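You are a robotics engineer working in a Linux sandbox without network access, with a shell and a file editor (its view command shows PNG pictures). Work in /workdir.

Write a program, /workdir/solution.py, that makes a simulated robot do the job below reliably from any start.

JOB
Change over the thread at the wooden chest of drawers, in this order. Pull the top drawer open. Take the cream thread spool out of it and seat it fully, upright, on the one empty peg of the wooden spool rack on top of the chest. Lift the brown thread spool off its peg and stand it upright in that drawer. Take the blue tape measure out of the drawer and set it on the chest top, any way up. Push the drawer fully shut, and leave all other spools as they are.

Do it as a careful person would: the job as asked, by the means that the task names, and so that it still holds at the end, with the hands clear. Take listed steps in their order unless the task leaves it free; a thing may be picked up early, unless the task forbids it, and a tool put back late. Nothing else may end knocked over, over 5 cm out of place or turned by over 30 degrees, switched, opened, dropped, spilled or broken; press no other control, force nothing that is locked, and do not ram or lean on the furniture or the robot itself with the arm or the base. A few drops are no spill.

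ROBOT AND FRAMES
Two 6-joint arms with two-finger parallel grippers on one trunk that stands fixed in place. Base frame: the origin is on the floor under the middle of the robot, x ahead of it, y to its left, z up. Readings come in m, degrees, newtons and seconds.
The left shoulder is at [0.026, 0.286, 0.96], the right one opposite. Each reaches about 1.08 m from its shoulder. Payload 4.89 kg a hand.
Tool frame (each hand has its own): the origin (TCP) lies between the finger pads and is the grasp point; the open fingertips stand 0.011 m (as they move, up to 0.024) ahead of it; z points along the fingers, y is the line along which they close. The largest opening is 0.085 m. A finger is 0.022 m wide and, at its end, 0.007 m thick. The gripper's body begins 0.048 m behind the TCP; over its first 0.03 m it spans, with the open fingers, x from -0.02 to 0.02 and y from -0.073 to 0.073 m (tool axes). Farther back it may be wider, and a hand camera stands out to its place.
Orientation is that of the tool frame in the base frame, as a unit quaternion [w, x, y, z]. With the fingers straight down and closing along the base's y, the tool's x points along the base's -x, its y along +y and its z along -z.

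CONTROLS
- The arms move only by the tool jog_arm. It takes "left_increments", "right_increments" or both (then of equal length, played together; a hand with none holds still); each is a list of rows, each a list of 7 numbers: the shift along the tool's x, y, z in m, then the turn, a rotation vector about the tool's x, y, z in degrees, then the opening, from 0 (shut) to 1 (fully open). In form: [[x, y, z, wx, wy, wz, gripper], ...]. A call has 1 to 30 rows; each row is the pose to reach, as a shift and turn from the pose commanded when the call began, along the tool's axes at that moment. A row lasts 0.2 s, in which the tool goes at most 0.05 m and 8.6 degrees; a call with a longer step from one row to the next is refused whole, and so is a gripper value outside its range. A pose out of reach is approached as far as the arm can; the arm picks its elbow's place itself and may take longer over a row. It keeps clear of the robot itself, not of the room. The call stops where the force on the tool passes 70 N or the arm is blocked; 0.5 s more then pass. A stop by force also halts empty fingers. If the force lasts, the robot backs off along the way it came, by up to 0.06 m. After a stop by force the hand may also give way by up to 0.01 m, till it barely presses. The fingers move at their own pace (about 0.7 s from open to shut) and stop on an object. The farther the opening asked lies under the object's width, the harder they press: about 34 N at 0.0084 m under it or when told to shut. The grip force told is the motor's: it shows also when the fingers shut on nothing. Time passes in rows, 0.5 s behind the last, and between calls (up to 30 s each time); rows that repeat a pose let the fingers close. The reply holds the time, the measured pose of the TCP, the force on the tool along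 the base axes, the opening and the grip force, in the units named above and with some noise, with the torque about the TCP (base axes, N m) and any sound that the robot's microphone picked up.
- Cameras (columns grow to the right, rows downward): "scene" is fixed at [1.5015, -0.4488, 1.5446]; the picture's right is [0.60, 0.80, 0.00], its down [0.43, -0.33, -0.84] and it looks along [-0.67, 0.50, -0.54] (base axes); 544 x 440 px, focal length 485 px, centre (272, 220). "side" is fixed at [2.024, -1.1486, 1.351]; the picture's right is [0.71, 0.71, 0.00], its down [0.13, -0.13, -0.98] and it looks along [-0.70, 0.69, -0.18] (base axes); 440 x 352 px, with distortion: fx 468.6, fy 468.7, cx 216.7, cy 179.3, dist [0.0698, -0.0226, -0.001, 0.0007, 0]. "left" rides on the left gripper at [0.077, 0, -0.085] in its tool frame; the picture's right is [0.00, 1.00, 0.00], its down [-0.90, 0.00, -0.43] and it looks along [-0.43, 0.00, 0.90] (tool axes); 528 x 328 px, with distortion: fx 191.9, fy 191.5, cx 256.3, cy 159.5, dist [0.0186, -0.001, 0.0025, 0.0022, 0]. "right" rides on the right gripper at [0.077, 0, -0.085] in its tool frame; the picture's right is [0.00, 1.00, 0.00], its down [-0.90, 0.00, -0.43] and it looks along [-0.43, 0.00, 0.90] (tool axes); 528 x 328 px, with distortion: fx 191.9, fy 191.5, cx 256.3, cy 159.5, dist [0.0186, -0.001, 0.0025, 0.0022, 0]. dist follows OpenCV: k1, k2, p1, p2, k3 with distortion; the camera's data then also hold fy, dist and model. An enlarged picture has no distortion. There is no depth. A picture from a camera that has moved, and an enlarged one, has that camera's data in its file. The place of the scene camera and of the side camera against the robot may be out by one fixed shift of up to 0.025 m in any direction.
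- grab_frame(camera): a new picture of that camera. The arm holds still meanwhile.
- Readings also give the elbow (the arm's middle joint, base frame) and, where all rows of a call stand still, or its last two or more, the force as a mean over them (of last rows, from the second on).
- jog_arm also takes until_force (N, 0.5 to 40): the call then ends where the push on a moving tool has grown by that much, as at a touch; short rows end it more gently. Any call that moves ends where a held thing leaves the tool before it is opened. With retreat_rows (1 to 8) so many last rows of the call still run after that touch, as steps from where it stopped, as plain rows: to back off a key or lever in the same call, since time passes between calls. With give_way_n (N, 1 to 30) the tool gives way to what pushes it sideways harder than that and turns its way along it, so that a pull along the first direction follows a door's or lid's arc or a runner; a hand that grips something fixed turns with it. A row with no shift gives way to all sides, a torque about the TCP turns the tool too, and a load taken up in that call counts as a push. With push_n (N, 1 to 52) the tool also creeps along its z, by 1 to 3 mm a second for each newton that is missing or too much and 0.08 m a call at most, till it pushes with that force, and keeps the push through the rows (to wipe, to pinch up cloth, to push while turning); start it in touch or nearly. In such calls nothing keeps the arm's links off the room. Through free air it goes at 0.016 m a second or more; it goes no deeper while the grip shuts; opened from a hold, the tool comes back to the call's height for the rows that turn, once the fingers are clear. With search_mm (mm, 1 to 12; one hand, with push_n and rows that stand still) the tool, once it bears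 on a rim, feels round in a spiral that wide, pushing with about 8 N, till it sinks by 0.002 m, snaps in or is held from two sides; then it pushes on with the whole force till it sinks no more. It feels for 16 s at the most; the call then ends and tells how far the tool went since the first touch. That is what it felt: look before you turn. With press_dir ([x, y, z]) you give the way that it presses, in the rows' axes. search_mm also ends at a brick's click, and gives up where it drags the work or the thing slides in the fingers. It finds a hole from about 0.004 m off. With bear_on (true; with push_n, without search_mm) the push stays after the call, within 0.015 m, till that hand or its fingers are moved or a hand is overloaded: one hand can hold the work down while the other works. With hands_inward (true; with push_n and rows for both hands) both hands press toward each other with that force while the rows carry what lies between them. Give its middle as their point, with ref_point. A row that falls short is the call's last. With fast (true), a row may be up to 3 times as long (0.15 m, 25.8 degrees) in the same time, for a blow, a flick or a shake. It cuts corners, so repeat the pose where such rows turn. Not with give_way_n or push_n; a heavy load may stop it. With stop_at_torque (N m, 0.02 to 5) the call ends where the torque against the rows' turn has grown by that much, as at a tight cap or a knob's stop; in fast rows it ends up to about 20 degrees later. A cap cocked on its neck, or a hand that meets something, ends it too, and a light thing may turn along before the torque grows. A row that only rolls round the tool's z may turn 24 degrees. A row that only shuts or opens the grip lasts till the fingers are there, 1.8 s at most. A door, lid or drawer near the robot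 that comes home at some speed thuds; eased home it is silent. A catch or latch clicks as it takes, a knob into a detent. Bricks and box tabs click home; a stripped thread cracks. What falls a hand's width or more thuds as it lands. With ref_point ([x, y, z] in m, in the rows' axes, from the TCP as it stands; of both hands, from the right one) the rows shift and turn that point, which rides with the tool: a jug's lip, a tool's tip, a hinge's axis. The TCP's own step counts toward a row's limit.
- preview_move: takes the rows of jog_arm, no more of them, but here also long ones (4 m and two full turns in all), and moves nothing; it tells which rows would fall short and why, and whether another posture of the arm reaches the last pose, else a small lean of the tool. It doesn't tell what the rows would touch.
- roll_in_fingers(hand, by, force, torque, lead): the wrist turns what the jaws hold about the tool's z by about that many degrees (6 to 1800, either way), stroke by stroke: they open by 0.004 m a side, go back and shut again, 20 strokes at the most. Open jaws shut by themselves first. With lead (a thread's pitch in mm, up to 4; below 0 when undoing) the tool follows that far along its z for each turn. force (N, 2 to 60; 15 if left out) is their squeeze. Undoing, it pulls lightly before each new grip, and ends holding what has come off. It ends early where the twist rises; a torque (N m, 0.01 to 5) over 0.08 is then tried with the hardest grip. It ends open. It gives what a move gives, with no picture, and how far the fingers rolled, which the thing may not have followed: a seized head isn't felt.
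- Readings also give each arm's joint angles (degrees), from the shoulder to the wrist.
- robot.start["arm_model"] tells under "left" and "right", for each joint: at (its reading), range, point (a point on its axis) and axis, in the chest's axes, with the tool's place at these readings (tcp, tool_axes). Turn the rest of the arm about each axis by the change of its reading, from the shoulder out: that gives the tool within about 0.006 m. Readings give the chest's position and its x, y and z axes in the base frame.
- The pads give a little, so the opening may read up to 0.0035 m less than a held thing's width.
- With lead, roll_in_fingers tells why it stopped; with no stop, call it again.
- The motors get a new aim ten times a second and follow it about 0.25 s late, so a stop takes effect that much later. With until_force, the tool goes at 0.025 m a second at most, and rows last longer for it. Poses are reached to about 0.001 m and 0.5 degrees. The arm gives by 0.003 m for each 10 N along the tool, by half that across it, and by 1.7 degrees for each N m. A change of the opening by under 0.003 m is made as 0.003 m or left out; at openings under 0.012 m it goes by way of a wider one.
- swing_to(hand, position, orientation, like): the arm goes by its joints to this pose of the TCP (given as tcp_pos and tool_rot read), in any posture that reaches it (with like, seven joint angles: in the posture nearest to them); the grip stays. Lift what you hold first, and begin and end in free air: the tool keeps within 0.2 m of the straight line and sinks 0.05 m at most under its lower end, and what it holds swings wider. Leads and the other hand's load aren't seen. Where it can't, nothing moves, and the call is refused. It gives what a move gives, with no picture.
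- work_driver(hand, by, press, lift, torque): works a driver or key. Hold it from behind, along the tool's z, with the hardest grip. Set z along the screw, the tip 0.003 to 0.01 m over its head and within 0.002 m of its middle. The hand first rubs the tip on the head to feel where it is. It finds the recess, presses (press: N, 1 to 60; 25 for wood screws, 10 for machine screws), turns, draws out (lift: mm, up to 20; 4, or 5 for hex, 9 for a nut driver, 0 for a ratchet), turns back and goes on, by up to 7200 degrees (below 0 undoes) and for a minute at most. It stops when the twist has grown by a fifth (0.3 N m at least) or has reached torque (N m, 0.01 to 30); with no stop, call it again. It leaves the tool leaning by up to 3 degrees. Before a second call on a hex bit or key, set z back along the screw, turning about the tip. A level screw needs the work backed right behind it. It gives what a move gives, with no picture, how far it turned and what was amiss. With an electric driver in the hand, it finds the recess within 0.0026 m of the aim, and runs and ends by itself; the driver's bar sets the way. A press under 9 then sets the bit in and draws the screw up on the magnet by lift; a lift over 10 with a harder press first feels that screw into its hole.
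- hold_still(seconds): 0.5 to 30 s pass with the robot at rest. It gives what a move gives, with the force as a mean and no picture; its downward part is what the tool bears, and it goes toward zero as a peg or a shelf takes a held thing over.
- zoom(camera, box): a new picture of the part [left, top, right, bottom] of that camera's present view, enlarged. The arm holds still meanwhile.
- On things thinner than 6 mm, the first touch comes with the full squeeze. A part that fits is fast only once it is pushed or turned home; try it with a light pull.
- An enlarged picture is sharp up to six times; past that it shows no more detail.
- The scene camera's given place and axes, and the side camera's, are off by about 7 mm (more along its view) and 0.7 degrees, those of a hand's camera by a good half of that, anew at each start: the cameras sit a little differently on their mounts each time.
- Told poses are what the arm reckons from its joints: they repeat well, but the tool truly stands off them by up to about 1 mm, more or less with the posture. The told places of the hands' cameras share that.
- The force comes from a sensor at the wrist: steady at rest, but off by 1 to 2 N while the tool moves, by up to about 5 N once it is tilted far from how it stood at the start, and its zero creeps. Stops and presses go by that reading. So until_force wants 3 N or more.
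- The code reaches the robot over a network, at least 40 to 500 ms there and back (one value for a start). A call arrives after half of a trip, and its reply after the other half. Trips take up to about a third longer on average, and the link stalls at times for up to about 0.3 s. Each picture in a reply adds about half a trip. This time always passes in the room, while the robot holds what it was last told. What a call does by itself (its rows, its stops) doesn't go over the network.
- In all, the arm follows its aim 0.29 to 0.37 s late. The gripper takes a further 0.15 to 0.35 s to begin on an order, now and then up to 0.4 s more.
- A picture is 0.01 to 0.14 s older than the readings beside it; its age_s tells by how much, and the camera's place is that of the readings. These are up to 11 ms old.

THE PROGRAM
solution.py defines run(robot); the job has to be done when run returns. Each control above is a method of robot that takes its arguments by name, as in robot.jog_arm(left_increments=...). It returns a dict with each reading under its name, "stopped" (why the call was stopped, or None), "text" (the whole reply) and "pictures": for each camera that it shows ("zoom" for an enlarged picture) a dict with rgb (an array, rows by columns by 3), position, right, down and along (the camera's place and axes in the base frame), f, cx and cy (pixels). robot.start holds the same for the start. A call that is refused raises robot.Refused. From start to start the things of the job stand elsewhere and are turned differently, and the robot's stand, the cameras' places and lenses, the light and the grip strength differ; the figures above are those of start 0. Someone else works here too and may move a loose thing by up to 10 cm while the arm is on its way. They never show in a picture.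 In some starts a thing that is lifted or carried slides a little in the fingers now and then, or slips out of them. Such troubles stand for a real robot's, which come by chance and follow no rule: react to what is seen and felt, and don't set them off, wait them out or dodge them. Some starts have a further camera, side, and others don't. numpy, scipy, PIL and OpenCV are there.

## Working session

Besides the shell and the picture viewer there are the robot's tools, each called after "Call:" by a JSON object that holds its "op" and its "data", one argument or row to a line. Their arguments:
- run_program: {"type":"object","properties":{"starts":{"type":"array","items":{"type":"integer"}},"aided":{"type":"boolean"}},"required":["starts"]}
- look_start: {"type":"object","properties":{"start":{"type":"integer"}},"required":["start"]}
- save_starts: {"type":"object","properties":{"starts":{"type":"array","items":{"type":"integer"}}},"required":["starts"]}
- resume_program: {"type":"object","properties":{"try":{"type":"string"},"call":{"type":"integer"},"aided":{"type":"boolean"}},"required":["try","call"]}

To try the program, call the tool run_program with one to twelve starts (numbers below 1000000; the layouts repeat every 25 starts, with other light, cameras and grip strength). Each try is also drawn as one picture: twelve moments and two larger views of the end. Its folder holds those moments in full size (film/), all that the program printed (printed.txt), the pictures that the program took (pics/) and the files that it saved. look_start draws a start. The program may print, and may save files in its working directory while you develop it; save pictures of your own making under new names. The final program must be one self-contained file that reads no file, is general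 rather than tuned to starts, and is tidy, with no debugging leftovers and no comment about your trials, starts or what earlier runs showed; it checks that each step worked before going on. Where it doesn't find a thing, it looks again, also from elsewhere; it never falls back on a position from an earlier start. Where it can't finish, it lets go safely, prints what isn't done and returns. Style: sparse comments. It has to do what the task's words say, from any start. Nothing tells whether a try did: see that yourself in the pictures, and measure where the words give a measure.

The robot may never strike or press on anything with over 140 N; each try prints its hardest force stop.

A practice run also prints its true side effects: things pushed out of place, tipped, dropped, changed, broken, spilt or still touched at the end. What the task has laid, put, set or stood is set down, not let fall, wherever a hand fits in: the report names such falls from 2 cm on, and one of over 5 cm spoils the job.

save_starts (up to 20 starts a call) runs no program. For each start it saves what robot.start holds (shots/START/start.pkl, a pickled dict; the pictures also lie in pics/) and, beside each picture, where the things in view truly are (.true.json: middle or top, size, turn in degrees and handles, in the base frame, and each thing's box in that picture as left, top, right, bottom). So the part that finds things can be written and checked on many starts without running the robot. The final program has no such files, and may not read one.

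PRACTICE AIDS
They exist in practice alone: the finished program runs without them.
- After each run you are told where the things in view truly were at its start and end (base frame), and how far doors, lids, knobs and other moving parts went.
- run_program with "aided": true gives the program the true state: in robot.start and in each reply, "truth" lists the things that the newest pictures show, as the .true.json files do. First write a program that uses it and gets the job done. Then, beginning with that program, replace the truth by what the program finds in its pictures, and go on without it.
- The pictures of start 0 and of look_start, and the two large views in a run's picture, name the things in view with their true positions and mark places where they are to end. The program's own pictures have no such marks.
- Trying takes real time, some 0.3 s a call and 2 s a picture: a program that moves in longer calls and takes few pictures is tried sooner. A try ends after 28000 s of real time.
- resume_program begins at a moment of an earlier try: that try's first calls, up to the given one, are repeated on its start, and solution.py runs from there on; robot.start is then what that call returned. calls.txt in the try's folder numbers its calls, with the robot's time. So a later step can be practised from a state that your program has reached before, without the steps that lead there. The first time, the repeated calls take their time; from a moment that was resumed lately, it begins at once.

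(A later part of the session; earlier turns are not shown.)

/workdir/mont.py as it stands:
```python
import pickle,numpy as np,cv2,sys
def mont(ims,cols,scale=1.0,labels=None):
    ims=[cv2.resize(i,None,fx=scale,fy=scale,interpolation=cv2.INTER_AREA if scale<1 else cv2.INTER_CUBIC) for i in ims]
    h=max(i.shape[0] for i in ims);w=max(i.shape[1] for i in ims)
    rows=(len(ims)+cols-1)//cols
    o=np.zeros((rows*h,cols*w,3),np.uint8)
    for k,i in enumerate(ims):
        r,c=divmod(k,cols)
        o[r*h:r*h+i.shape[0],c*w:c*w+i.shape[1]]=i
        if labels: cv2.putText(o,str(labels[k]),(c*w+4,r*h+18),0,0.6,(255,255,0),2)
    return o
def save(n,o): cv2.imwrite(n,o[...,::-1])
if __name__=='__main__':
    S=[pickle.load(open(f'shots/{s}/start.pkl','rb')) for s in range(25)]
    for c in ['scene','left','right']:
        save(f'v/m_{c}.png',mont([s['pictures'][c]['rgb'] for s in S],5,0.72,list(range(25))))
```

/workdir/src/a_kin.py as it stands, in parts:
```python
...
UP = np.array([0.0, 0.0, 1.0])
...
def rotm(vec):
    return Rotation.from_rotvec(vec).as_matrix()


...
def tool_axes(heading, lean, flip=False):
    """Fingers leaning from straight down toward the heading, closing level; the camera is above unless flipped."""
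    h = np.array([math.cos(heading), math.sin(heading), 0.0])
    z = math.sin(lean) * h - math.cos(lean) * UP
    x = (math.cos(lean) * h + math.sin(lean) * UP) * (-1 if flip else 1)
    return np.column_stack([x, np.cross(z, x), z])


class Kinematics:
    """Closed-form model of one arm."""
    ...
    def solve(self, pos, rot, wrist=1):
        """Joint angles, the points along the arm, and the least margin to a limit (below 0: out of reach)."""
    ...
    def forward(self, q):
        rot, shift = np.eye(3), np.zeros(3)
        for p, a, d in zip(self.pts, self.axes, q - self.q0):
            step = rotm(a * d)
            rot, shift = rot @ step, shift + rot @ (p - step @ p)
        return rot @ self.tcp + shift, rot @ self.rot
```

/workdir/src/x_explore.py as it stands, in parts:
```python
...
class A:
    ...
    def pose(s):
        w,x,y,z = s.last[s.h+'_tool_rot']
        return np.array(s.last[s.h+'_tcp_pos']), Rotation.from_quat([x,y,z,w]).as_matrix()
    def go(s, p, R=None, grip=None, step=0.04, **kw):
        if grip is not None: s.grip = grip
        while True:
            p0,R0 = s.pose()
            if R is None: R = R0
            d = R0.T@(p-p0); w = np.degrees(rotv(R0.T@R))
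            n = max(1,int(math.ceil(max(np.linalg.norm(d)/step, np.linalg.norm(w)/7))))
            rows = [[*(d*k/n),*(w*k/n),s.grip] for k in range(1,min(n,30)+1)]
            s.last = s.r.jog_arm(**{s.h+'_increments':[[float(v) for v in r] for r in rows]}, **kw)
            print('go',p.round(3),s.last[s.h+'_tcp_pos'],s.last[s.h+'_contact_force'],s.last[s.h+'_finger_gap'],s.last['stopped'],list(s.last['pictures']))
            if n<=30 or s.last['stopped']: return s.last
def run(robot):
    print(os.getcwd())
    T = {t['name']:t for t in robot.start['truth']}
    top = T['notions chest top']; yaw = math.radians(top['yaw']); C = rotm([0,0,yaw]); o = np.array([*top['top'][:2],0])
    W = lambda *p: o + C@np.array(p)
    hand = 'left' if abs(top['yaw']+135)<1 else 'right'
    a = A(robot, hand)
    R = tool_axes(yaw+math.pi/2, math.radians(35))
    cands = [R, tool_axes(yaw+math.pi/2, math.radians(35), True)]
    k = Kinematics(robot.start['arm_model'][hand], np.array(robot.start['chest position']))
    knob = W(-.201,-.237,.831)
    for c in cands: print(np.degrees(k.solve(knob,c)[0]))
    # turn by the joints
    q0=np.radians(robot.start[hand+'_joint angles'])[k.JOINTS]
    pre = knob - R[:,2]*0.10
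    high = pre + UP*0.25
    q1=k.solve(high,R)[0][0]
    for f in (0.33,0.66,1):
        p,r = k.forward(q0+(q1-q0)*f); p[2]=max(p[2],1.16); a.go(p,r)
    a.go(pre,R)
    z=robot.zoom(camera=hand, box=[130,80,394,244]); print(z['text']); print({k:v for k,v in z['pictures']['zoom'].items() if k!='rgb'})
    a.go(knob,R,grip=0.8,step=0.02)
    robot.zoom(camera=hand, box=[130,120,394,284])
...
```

View /workdir/runs/004_start0/film.png

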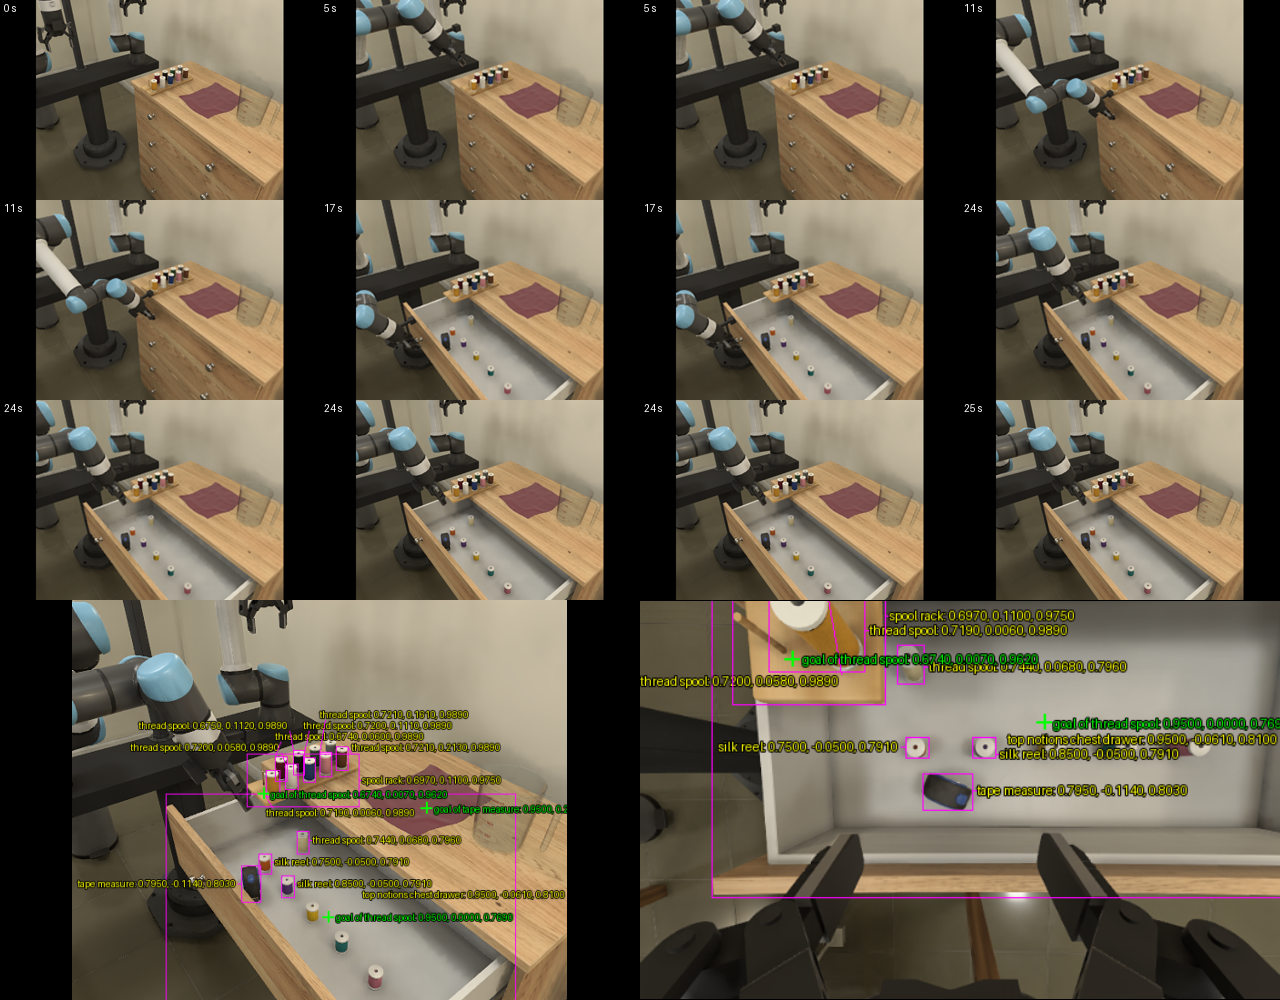

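```bash
cd /workdir; python3 -c "
from mont import *
L=lambda f: cv2.imread(f)[...,::-1]
ims=[L('runs/004_start0/pics/006_zoom.png'),L('runs/004_start0/pics/020_zoom.png'),L('runs/004_start1/pics/019_left.png'),L('runs/004_start1/pics/020_zoom.png'),L('runs/004_start1/pics/021_scene.png'),L('runs/004_start24/pics/021_scene.png')]
print([i.shape for i in ims])
save('v/a.png',mont(ims,2,1.5))
"; ls runs/004_start1/pics runs/004_start24/pics | tr '\n' ' '
```

```text
[(328, 528, 3), (328, 528, 3), (328, 528, 3), (328, 528, 3), (440, 544, 3), (440, 544, 3)]
runs/004_start1/pics: 000_left.json 000_left.png 000_right.json 000_right.png 000_scene.json 000_scene.png 000_side.json 000_side.png 006_zoom.json 006_zoom.png 008_zoom.json 008_zoom.png 019_left.json 019_left.png 020_zoom.json 020_zoom.png 021_scene.json 021_scene.png  runs/004_start24/pics: 000_left.json 000_left.png 000_right.json 000_right.png 000_scene.json 000_scene.png 000_side.json 000_side.png 006_zoom.json 006_zoom.png 009_zoom.json 009_zoom.png 019_right.json 019_right.png 020_zoom.json 020_zoom.png 021_scene.json 021_scene.png 
```

View /workdir/v/a.png

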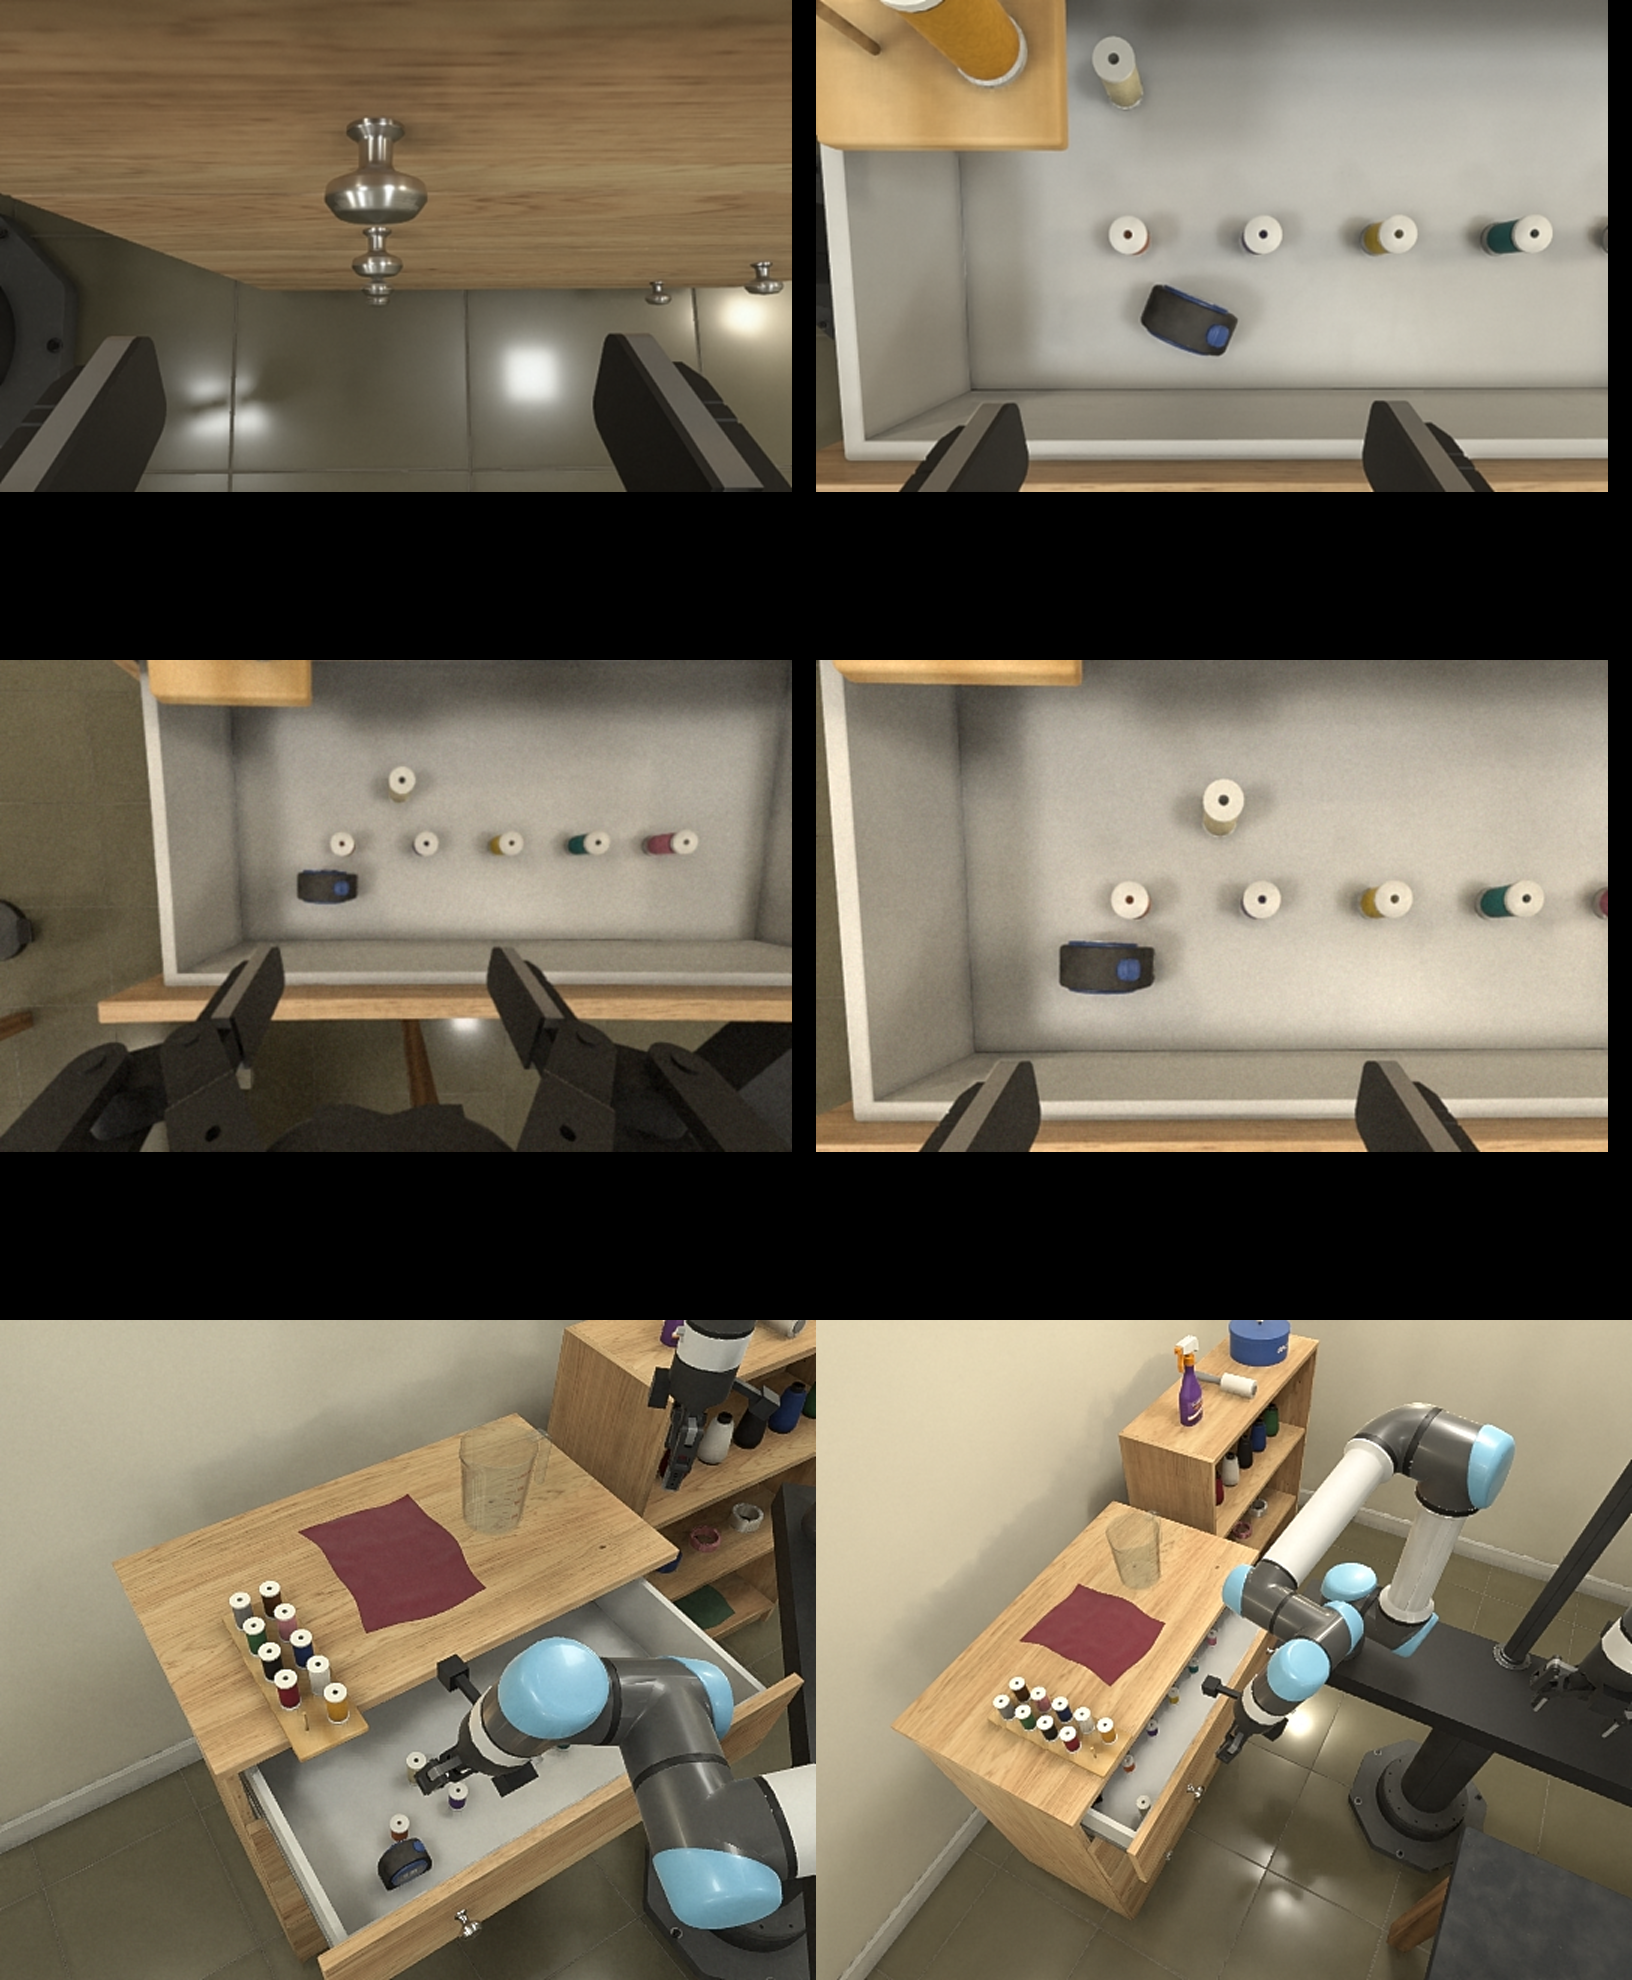

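```bash
cd /workdir; python3 - <<'E'
s=open('src/x_explore.py').read()
head=s[:s.index('def run(robot)')].replace("print('go'","log('go'")
head+='''
LOG=open('log.txt','w')
def log(*a): print(*a,file=LOG,flush=True)
def proj(c,p):
    d=np.asarray(p)-c['position']; z=d@c['along']
    return np.array([c['cx']+c['f']*(d@c['right'])/z, c['cy']+c['f']*(d@c['down'])/z]), z
'''
open('src/x_head.py','w').write(head)
open('src/x_geo.py','w').write('''
def run(robot):
    a=A(robot,'left'); cam=robot.start['pictures']['side']; out=[]
    p=np.array([0.5,0.35,1.12])
    d=p-cam['position']; hd=math.atan2(d[1],d[0])
    log(cam['position'],hd)
    for dh,g in ((0,1),(0,0.55),(0,0.34),(0,0.0),(90,0.34),(90,1.0)):
        h=(hd+math.radians(dh))%(2*math.pi)
        if abs(h-math.pi)>1.7: h+=math.pi
        a.go(p,tool_axes(h,0),grip=g); a.go(p,tool_axes(h,0),grip=g)
        (u,v),z=proj(cam,p+UP*0.085); w=cam['f']*0.15/z
        r=robot.zoom(camera='side',box=[int(u-w),int(v-w*.8),int(u+w),int(v+w*.8)])
        out.append((r['pictures']['zoom'],a.pose(),a.last['left_finger_gap']))
    pickle.dump(out,open('geo.pkl','wb'))
''')
E
cat src/a_kin.py src/x_head.py src/x_geo.py > solution.py; python3 -c "
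import pickle
for s in [1,3,7,16]: print(pickle.load(open(f'shots/{s}/start.pkl','rb'))['pictures']['side']['position'])"
```

```text
[-0.1116  0.6984  1.3751]
[-0.0674  0.8329  1.2063]
[-0.128   0.6576  1.3934]
[-0.0478  0.7891  1.3634]
```

Call:
{"op": "run_program", "data": {
  "starts": [16],
  "aided": true
}}

```text
start 16: the program ran to its end; ended at 17 s after 18 calls; force stops 0; side effects: none; picture: runs/005_start16/film.png
truly, at the start (base frame, m): top notions chest drawer middle [0.797, 0.051, 0.81], slid to -0.0 (shut 0.0, open 0.343); free peg top [0.904, 0.33, 0.962], turned -135.0 degrees; thread spool middle [1.019, 0.151, 0.989], turned -135.0 degrees; notions chest top top [0.845, 0.004, 0.95], turned -135.0 degrees; measuring jug middle [0.704, -0.138, 1.022], turned -135.0 degrees; fabric offcut middle [0.847, 0.012, 0.951], its own corners [[1.019, -0.011, 0.95], [0.847, 0.175, 0.952], [0.692, 0.04, 0.951], [0.864, -0.145, 0.955]], 100% lying open
truly, at the end (base frame, m): top notions chest drawer middle [0.797, 0.051, 0.81], slid to -0.0 (shut 0.0, open 0.343); free peg top [0.904, 0.33, 0.962], turned -135.0 degrees; thread spool middle [1.019, 0.151, 0.989], turned -135.0 degrees; notions chest top top [0.845, 0.004, 0.95], turned -135.0 degrees; measuring jug middle [0.704, -0.138, 1.022], turned -135.0 degrees; thread spool middle [0.872, 0.298, 0.989], turned -135.0 degrees; thread spool middle [0.909, 0.261, 0.989], turned -135.0 degrees; fabric offcut middle [0.847, 0.012, 0.951], its own corners [[1.019, -0.011, 0.95], [0.847, 0.175, 0.952], [0.692, 0.04, 0.951], [0.864, -0.145, 0.955]], 100% lying open
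truly, parts that move: top notions chest drawer slides from 0 (shut) to 343 (open) mm: -0 at the start, -0 to -0 on the way, -0 at the end
```

```bash
cd /workdir; cat > t3.py <<'E'
from mont import *
out=pickle.load(open('runs/005_start16/geo.pkl','rb'))
ims=[]
for k,(c,(p,R),g) in enumerate(out):
    ax=R[:,1] if k<4 else R[:,0]
    S=2200
    a,b=np.meshgrid(np.arange(-0.12,0.13,1/S),np.arange(-0.2,0.04,1/S))
    P=p+a[...,None]*ax+b[...,None]*R[:,2]
    d=P-c['position']; z=d@c['along']
    im=cv2.remap(c['rgb'],(c['cx']+c['f']*(d@c['right'])/z).astype('f4'),(c['cy']+c['f']*(d@c['down'])/z).astype('f4'),cv2.INTER_CUBIC)
    im=(255*(im/255.)**0.55).astype('u1')
    for t in np.arange(-0.12,0.13,0.02):
        x=int((t+0.12)*S); cv2.line(im,(x,0),(x,im.shape[0]),(255,0,0) if abs(t)<1e-6 else (0,200,0),1); cv2.putText(im,f'{t*100:.0f}',(x+1,im.shape[0]-4),0,0.4,(0,0,255),1)
    for t in np.arange(-0.2,0.04,0.02):
        y=int((t+0.2)*S); cv2.line(im,(0,y),(im.shape[1],y),(255,0,0) if abs(t)<1e-6 else (0,200,0),1); cv2.putText(im,f'{t*100:.0f}',(2,y-2),0,0.4,(0,0,255),1)
    ims.append(im); print(g,R.T@(c['position']-p))
save('v/a.png',mont(ims,3))
E
python3 t3.py
```

```text
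0.0852 [ 0.70210566  0.00226969 -0.24435735]
0.0471 [ 0.7036677   0.00196026 -0.23971329]
0.0291 [ 0.70224811  0.00415031 -0.24388289]
0.0 [ 6.99910632e-01  5.07617592e-04 -2.48094859e-01]
0.0288 [-0.00205934  0.700049   -0.24819799]
0.0849 [ 0.00088127  0.70274503 -0.24299396]
```

View /workdir/v/a.png

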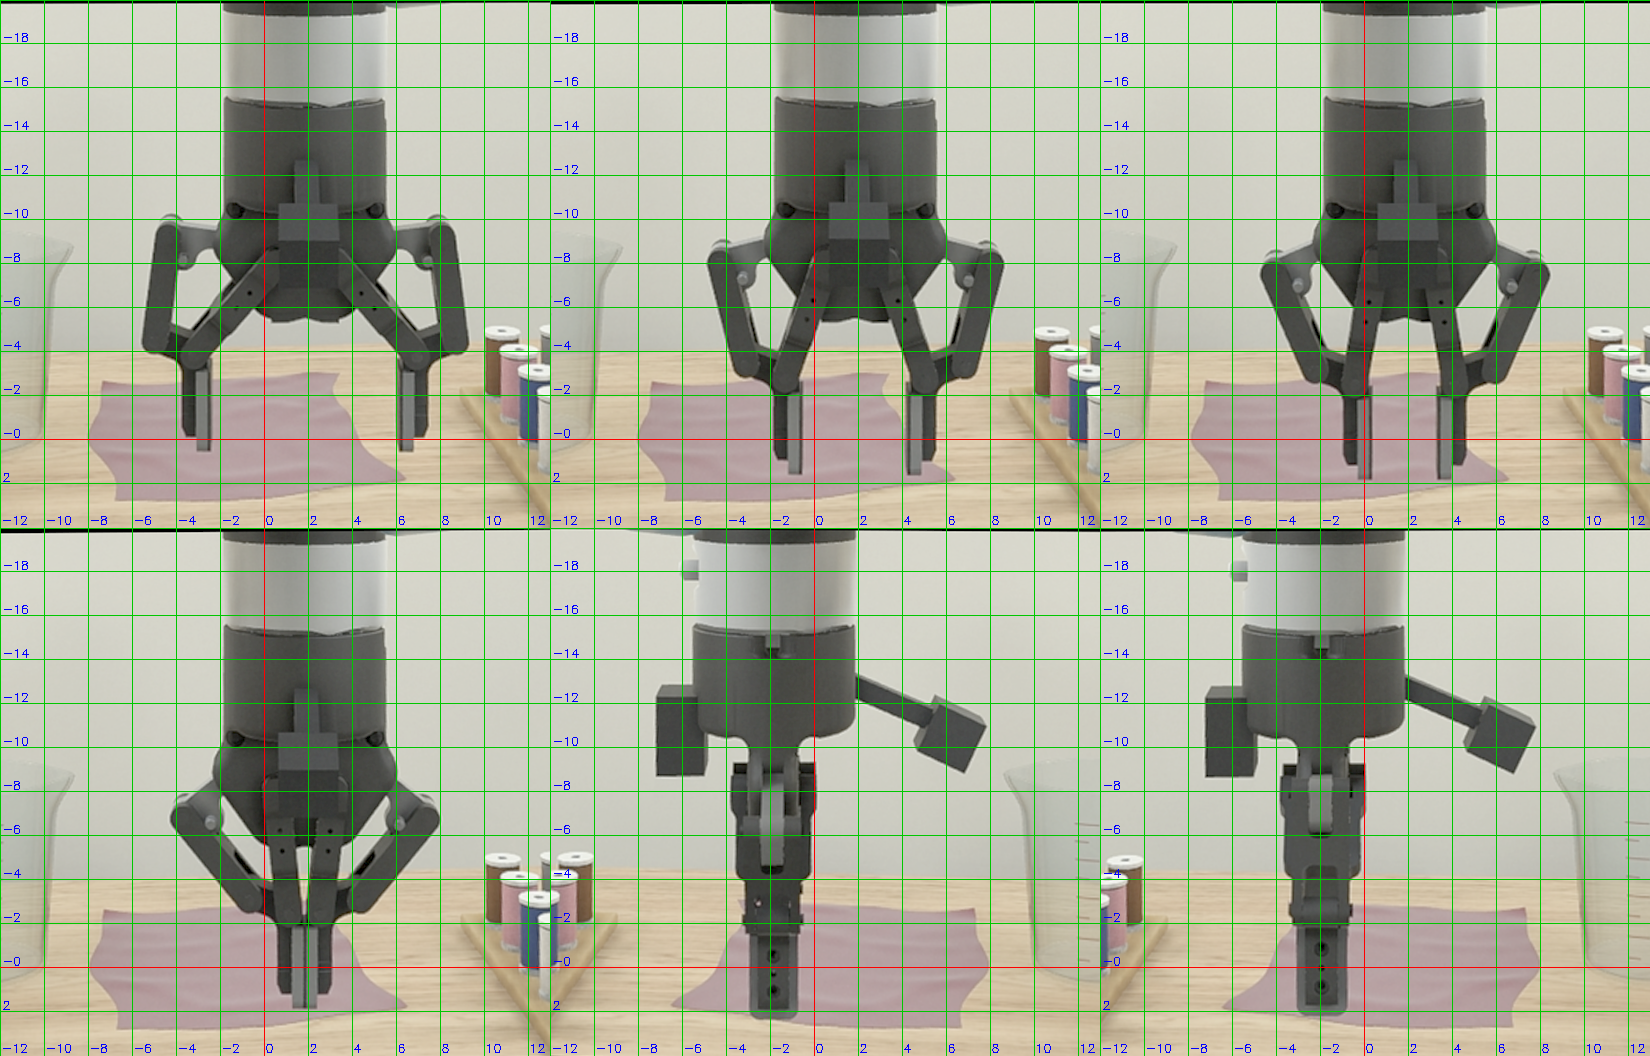

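```bash
cd /workdir; cat > src/x_e2.py <<'E'
def run(robot):
    T = {t['name']:t for t in robot.start['truth']}
    top = T['notions chest top']; yaw = math.radians(top['yaw']); C = rotm([0,0,yaw]); o = np.array([*top['top'][:2],0])
    W = lambda *p: o + C@np.array(p)
    hand = 'left' if abs(top['yaw']+135)<1 else 'right'
    a = A(robot, hand); out=[]
    def snap(tag,box=None,cam=None):
        cam=cam or hand
        r=robot.zoom(camera=cam,box=box) if box else robot.grab_frame(camera=cam)
        out.append(dict(tag=tag,cam=cam,pic=r['pictures']['zoom' if box else cam],pose=a.pose(),truth=r.get('truth'),keys=list(r)))
        pickle.dump(out,open('pics.pkl','wb'))
    R = tool_axes(yaw+math.pi/2, math.radians(62))
    k = Kinematics(robot.start['arm_model'][hand], np.array(robot.start['chest position']))
    knob = W(-.201,-.237,.831)
    q0=np.radians(robot.start[hand+'_joint angles'])[k.JOINTS]
    pre = knob - R[:,2]*0.10
    high = pre + UP*0.25
    q1=k.solve(high,R)[0][0]
    for f in (0.33,0.66,1):
        p,r = k.forward(q0+(q1-q0)*f); p[2]=max(p[2],1.16); a.go(p,r)
    snap('high')
    a.go(pre,R)
    snap('pre'); snap('pre',[180,100,340,200])
    a.go(knob,R,grip=0.8,step=0.02)
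    snap('at',[130,120,394,284])
    a.go(knob,R,grip=0.0)
    snap('held',[130,120,394,284])
    r=a.go(knob-C[:,1]*0.10,R,step=0.01)
    for d in (0.12,0.14,0.16,0.18,0.2,0.26,0.32,0.35):
        r=a.go(knob-C[:,1]*d,R,step=0.01,until_force=25)
        if r['stopped']: break
    snap('open',cam='scene');snap('open',cam='side')
    a.go(a.pose()[0]+C[:,1]*0.004,R)
    a.go(a.pose()[0],R,grip=0.8)
    a.go(a.pose()[0]-R[:,2]*0.05,R,grip=1)
    a.go(a.pose()[0]+UP*0.2,R)
    for p,hd,ln in (((-.15,-.42,1.08),90,20),((-.25,-.40,1.05),90,40),((-.15,-.35,1.08),130,35)):
        a.go(W(*p),tool_axes(yaw+math.radians(hd), math.radians(ln))); snap('drawer')
    for p,hd,ln in (((-.25,-.2,1.12),90,40),((-.25,-.2,1.12),120,50),((-.25,-.2,1.1),90,20)):
        a.go(W(*p),tool_axes(yaw+math.radians(hd), math.radians(ln))); snap('rack');snap('rack',[130,60,394,224])
E
cat src/a_kin.py src/x_head.py src/x_e2.py > solution.py
```

```text
(no output)
```

Call:
{"op": "run_program", "data": {
  "starts": [24,3],
  "aided": true
}}

```text
start 24: the program ran to its end; ended at 40 s after 34 calls; force stops 3, the hardest at 94 N; side effects: spool cream was dragged, not carried; picture: runs/006_start24/film.png
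truly, at the start (base frame, m): top notions chest drawer middle [0.4, -0.828, 0.81], slid to 0.0 (shut 0.0, open 0.343); free peg top [0.673, -0.706, 0.962], turned -180.0 degrees; thread spool middle [0.627, -0.914, 0.989], turned -180.0 degrees; notions chest top top [0.4, -0.895, 0.95], turned -180.0 degrees; measuring jug middle [0.2, -0.895, 1.022], turned -180.0 degrees; fabric offcut middle [0.407, -0.891, 0.951], its own corners [[0.514, -1.028, 0.95], [0.523, -0.775, 0.952], [0.318, -0.761, 0.951], [0.309, -1.013, 0.955]], 100% lying open
truly, at the end (base frame, m): top notions chest drawer middle [0.4, -0.828, 0.81], slid to -0.0 (shut 0.0, open 0.343); free peg top [0.673, -0.706, 0.962], turned -180.0 degrees; thread spool middle [0.627, -0.914, 0.989], turned -180.0 degrees; notions chest top top [0.4, -0.895, 0.95], turned -180.0 degrees; thread spool middle [0.627, -0.706, 0.989], turned -180.0 degrees; thread spool middle [0.627, -0.758, 0.989], turned -180.0 degrees; thread spool middle [0.673, -0.758, 0.989], turned -180.0 degrees; thread spool middle [0.627, -0.81, 0.989], turned -180.0 degrees; thread spool middle [0.673, -0.81, 0.989], turned -180.0 degrees; spool rack middle [0.65, -0.81, 0.975], turned -180.0 degrees; thread spool middle [0.627, -0.862, 0.989], turned -180.0 degrees; thread spool middle [0.673, -0.862, 0.989], turned -180.0 degrees; thread spool middle [0.673, -0.914, 0.989], turned -180.0 degrees; fabric offcut middle [0.407, -0.891, 0.951], its own corners [[0.514, -1.028, 0.95], [0.523, -0.775, 0.952], [0.318, -0.761, 0.951], [0.309, -1.013, 0.955]], 100% lying open; silk reel middle [0.5, -0.853, 0.791], turned 93.0 degrees; silk reel middle [0.4, -0.868, 0.791], turned 85.0 degrees
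truly, parts that move: top notions chest drawer slides from 0 (shut) to 343 (open) mm: 0 at the start, 0 to 71.8 on the way, -0 at the end; second notions chest drawer slides from 0 (shut) to 343 (open) mm: 0 at the start, 0 to 0 on the way, 0 at the end

start 3: the program ran to its end; ended at 64 s after 41 calls; force stops 0; side effects: spool cream was dragged, not carried; picture: runs/006_start3/film.png
truly, at the start (base frame, m): top notions chest drawer middle [0.797, 0.051, 0.81], slid to 0.0 (shut 0.0, open 0.343); free peg top [0.904, 0.33, 0.962], turned -135.0 degrees; thread spool middle [1.019, 0.151, 0.989], turned -135.0 degrees; notions chest top top [0.845, 0.004, 0.95], turned -135.0 degrees; measuring jug middle [0.704, -0.138, 1.022], turned -135.0 degrees
truly, at the end (base frame, m): top notions chest drawer middle [0.555, 0.294, 0.81], slid to 0.343 (shut 0.0, open 0.343); thread spool middle [0.691, 0.37, 0.796], turned 37.0 degrees; free peg top [0.904, 0.33, 0.962], turned -135.0 degrees; thread spool middle [1.019, 0.151, 0.989], turned -135.0 degrees; top notions chest drawer inside top [0.598, 0.25, 0.769], turned -135.0 degrees; tape measure middle [0.782, 0.346, 0.803], turned 113.0 degrees; notions chest top top [0.845, 0.004, 0.95], turned -135.0 degrees; thread spool middle [0.872, 0.298, 0.989], turned -135.0 degrees; thread spool middle [0.941, 0.293, 0.989], turned -135.0 degrees; thread spool middle [0.909, 0.261, 0.989], turned -135.0 degrees; thread spool middle [0.978, 0.257, 0.989], turned -135.0 degrees; thread spool middle [0.945, 0.224, 0.989], turned -135.0 degrees; spool rack middle [0.962, 0.24, 0.975], turned -135.0 degrees; thread spool middle [1.015, 0.22, 0.989], turned -135.0 degrees; thread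 spool middle [0.982, 0.187, 0.989], turned -135.0 degrees; thread spool middle [1.051, 0.183, 0.989], turned -135.0 degrees
truly, parts that move: top notions chest drawer slides from 0 (shut) to 343 (open) mm: 0 at the start, 0 to 343 on the way, 343 at the end; second notions chest drawer slides from 0 (shut) to 343 (open) mm: 0 at the start, 0 to 0 on the way, 0 at the end
```

```bash
cd /workdir; cut -c1-230 runs/006_start24/log.txt; echo; sed -n 5,17p runs/006_start3/log.txt | cut -c1-230
```

```text
go [ 0.304 -0.83   1.209] [0.3041, -0.8298, 1.2094] [0.1, 0.4, 0.3] 0.0853 None []
go [ 0.475 -0.759  1.16 ] [0.4751, -0.7597, 1.16] [-0.4, -0.4, -0.4] 0.0853 None []
go [ 0.601 -0.57   1.16 ] [0.5763, -0.6054, 1.1604] [-0.2, -0.8, -0.8] 0.0853 None []
go [ 0.601 -0.57   0.878] [0.576, -0.6058, 1.1584] [0.1, -0.6, -0.4] 0.0853 None []
go [ 0.601 -0.658  0.831] [0.576, -0.6058, 1.1585] [-0.1, -0.4, -0.2] 0.0684 None []
go [ 0.601 -0.658  0.831] [0.6002, -0.6555, 0.8641] [-0.6, 1.7, 2.1] 0.0 stopped in row 9 (right hand): the force on the tool passed its limit at 70 N (the readings are from after the stop); the commanded pose is now the measured 
go [ 0.601 -0.558  0.831] [0.6008, -0.587, 0.8638] [1.3, 3.2, 0.6] 0.0 stopped in row 10 (right hand): the force on the tool passed its limit at 77 N (the readings are from after the stop); the commanded pose is now the measured o
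go [ 0.601 -0.538  0.831] [0.6006, -0.5838, 0.8635] [-1.9, 9.0, 5.4] 0.0 stopped in row 2 (right hand): the force on the tool changed by as much as was asked; the commanded pose now lies on the row's line, as far along as the tool
go [ 0.601 -0.588  0.864] [0.6004, -0.5865, 0.8647] [-2.7, 12.7, 7.0] 0.0 None []
go [ 0.6   -0.586  0.865] [0.6007, -0.5912, 0.862] [0.4, -0.5, -0.8] 0.0684 None []
go [ 0.601 -0.547  0.885] [0.6018, -0.5876, 0.8614] [14.5, -4.5, -18.3] 0.084 None []
go [ 0.602 -0.588  1.061] [0.6769, -0.6544, 0.9097] [-1.1, 3.9, -7.7] 0.0853 stopped in row 5 (right hand): the force on the tool passed its limit at 94 N (the readings are from after the stop); the commanded pose is now the measu
go [ 0.55  -0.475  1.08 ] [0.5456, -0.4735, 1.0761] [0.4, -0.3, -0.5] 0.0853 None []
go [ 0.65  -0.495  1.05 ] [0.6498, -0.4945, 1.0479] [-0.3, -0.4, 0.1] 0.0853 None []
go [ 0.55  -0.545  1.08 ] [0.5502, -0.546, 1.0799] [0.5, -0.2, -0.9] 0.0853 None []
go [ 0.65  -0.695  1.12 ] [0.6485, -0.696, 1.1207] [0.1, -0.2, -0.3] 0.0853 None []
go [ 0.65  -0.695  1.12 ] [0.6504, -0.6947, 1.1203] [0.3, -0.3, -1.2] 0.0853 None []
go [ 0.65  -0.695  1.1  ] [0.6496, -0.6945, 1.0997] [-0.2, -0.3, 0.2] 0.0853 None []

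go [0.82  0.314 0.831] [0.8186, 0.3134, 0.8307] [-1.7, 0.9, 2.7] 0.0684 None []
go [0.82  0.314 0.831] [0.8181, 0.3145, 0.8308] [-8.9, 0.9, 2.8] 0.034 None []
go [0.749 0.384 0.831] [0.7526, 0.3793, 0.8308] [5.7, -11.2, 2.7] 0.034 None []
go [0.735 0.399 0.831] [0.7346, 0.3975, 0.8307] [4.0, -12.8, 3.4] 0.034 None []
go [0.721 0.413 0.831] [0.7201, 0.4123, 0.8306] [2.5, -13.7, 3.0] 0.034 None []
go [0.706 0.427 0.831] [0.7062, 0.4261, 0.8305] [0.2, -16.2, 2.1] 0.034 None []
go [0.692 0.441 0.831] [0.6914, 0.4407, 0.8308] [-0.4, -16.5, 1.2] 0.034 None []
go [0.678 0.455 0.831] [0.6777, 0.4544, 0.8305] [-3.0, -19.8, 0.5] 0.034 None []
go [0.636 0.498 0.831] [0.635, 0.4971, 0.8306] [-2.4, -18.9, -1.5] 0.034 None []
go [0.593 0.54  0.831] [0.5931, 0.5393, 0.8307] [-3.8, -20.6, -1.0] 0.034 None []
go [0.572 0.561 0.831] [0.5728, 0.5597, 0.8315] [-2.4, -24.0, 0.1] 0.034 None []
go [0.576 0.557 0.832] [0.5726, 0.5599, 0.8316] [-12.3, -19.2, 0.8] 0.034 None []
go [0.573 0.56  0.832] [0.5751, 0.5665, 0.8339] [-1.4, 0.5, 2.6] 0.0677 None []
```

View /workdir/runs/006_start24/film.png

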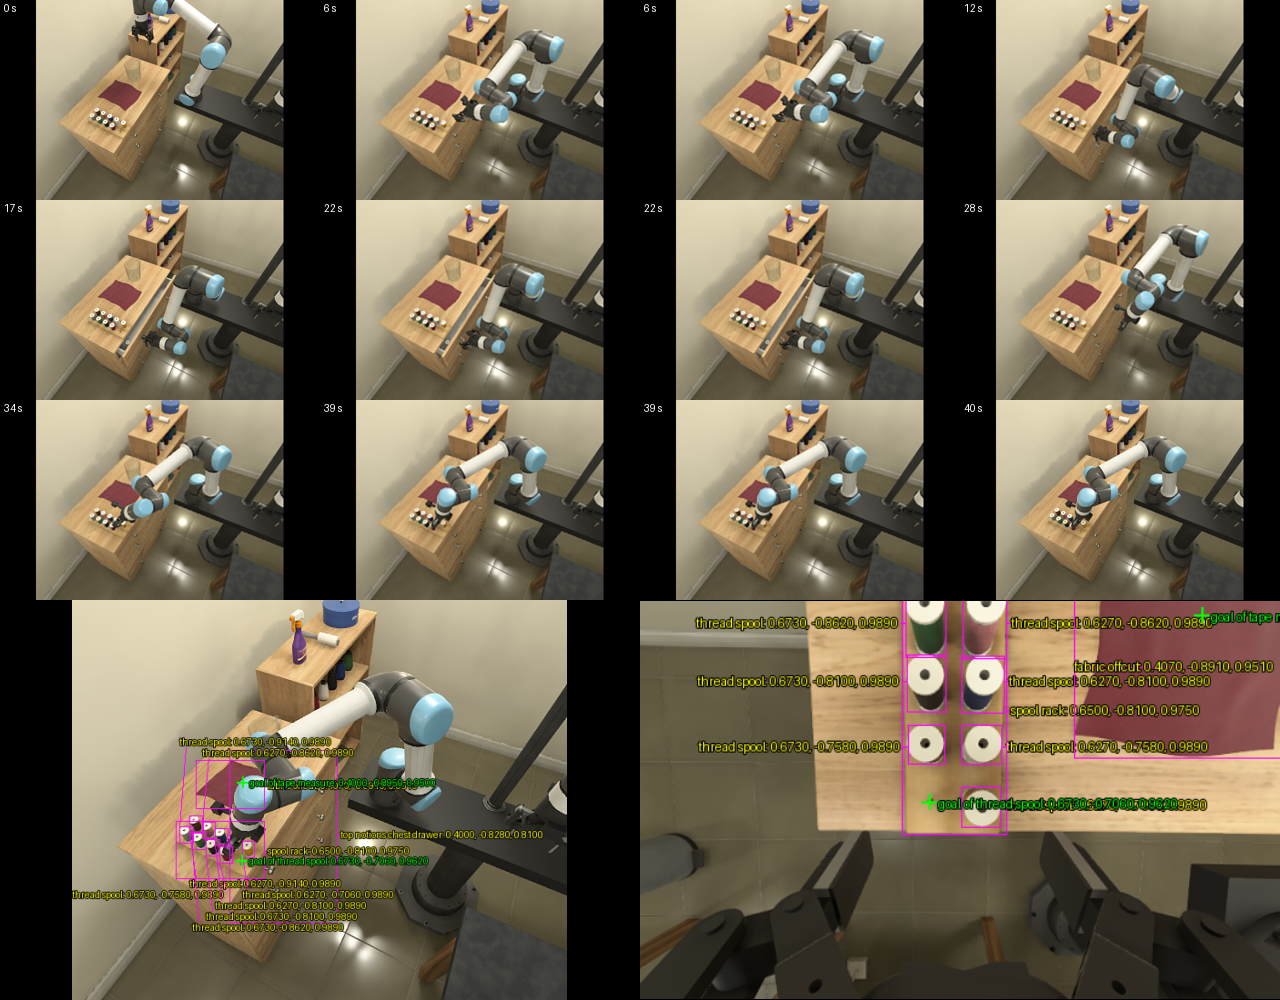

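```bash
cd /workdir; cat > t4.py <<'E'
exec(open('src/a_kin.py').read())
from mont import *
np.set_printoptions(precision=3,suppress=True,linewidth=200)
st=pickle.load(open(f'shots/24/start.pkl','rb'))
k=Kinematics(st['arm_model']['right'],np.array(st['chest position']))
out=pickle.load(open('runs/006_start24/pics.pkl','rb'))
for o in out[:6]:
    print(o['tag'],o['pose'][0],o['pose'][1][:,2],np.degrees(k.solve(*o['pose'])[0]),np.degrees(k.solve(*o['pose'],-1)[0]))
R=tool_axes(math.radians(270),math.radians(62))
for p in ([.601,-.57,1.16],[.601,-.57,.878],[.601,-.658,.831],[.601,-.5,.831]): print(np.degrees(k.solve(np.array(p),R)[0]))
print(out[0]['keys'])
out=pickle.load(open('runs/006_start3/pics.pkl','rb'))
print([(i,o['tag'],o['cam']) for i,o in enumerate(out)])
save('v/a.png',mont([out[i]['pic']['rgb'] for i in (0,2,4,5,6,7,8,9,11,13,15,14)],3,1.15))
E
python3 t4.py
```

```text
high [ 0.576 -0.605  1.16 ] [-0.066 -0.848 -0.526] [[ -12.433    5.893  101.401  119.919  147.353 -103.425]] [[ -12.433   31.358   60.545  -75.472 -147.349   76.575]]
pre [ 0.576 -0.606  1.158] [-0.066 -0.848 -0.526] [[ -12.484    5.943  101.672  120.317  147.342 -103.516]] [[ -12.484   31.314   60.887  -75.097 -147.337   76.484]]
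pre [ 0.576 -0.606  1.158] [-0.066 -0.848 -0.526] [[ -12.484    5.943  101.672  120.317  147.342 -103.516]] [[ -12.484   31.314   60.887  -75.097 -147.337   76.484]]
at [ 0.576 -0.606  1.159] [-0.066 -0.848 -0.526] [[ -12.484    5.938  101.662  120.302  147.342 -103.516]] [[ -12.484   31.313   60.874  -75.111 -147.337   76.484]]
held [ 0.6   -0.655  0.864] [-0.007 -0.888 -0.46 ] [[ -16.471   40.132  115.266  183.503  148.594 -121.137]] [[ -16.471   45.139   82.077  -24.679 -148.59    58.863]]
open [ 0.601 -0.584  0.864] [-0.005 -0.913 -0.409] [[  -8.211   39.173  116.085  172.263  154.693 -107.005]] [[  -8.211   48.832   80.382  -33.781 -154.689   72.995]]
[[  -7.513    8.282  101.176  123.284  151.089 -105.702]]
[[  -7.513   34.429  116.483  164.738  151.089 -105.702]]
[[ -16.888   44.454  114.736  187.849  147.658 -122.898]]
[[ -0.018  38.196 114.782 153.024 152.002 -90.051]]
['stopped', 'text', 'taken', 'truth', 'pictures']
[(0, 'high', 'left'), (1, 'pre', 'left'), (2, 'pre', 'left'), (3, 'at', 'left'), (4, 'held', 'left'), (5, 'open', 'scene'), (6, 'open', 'side'), (7, 'drawer', 'left'), (8, 'drawer', 'left'), (9, 'drawer', 'left'), (10, 'rack', 'left'), (11, 'rack', 'left'), (12, 'rack', 'left'), (13, 'rack', 'left'), (14, 'rack', 'left'), (15, 'rack', 'left')]
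```

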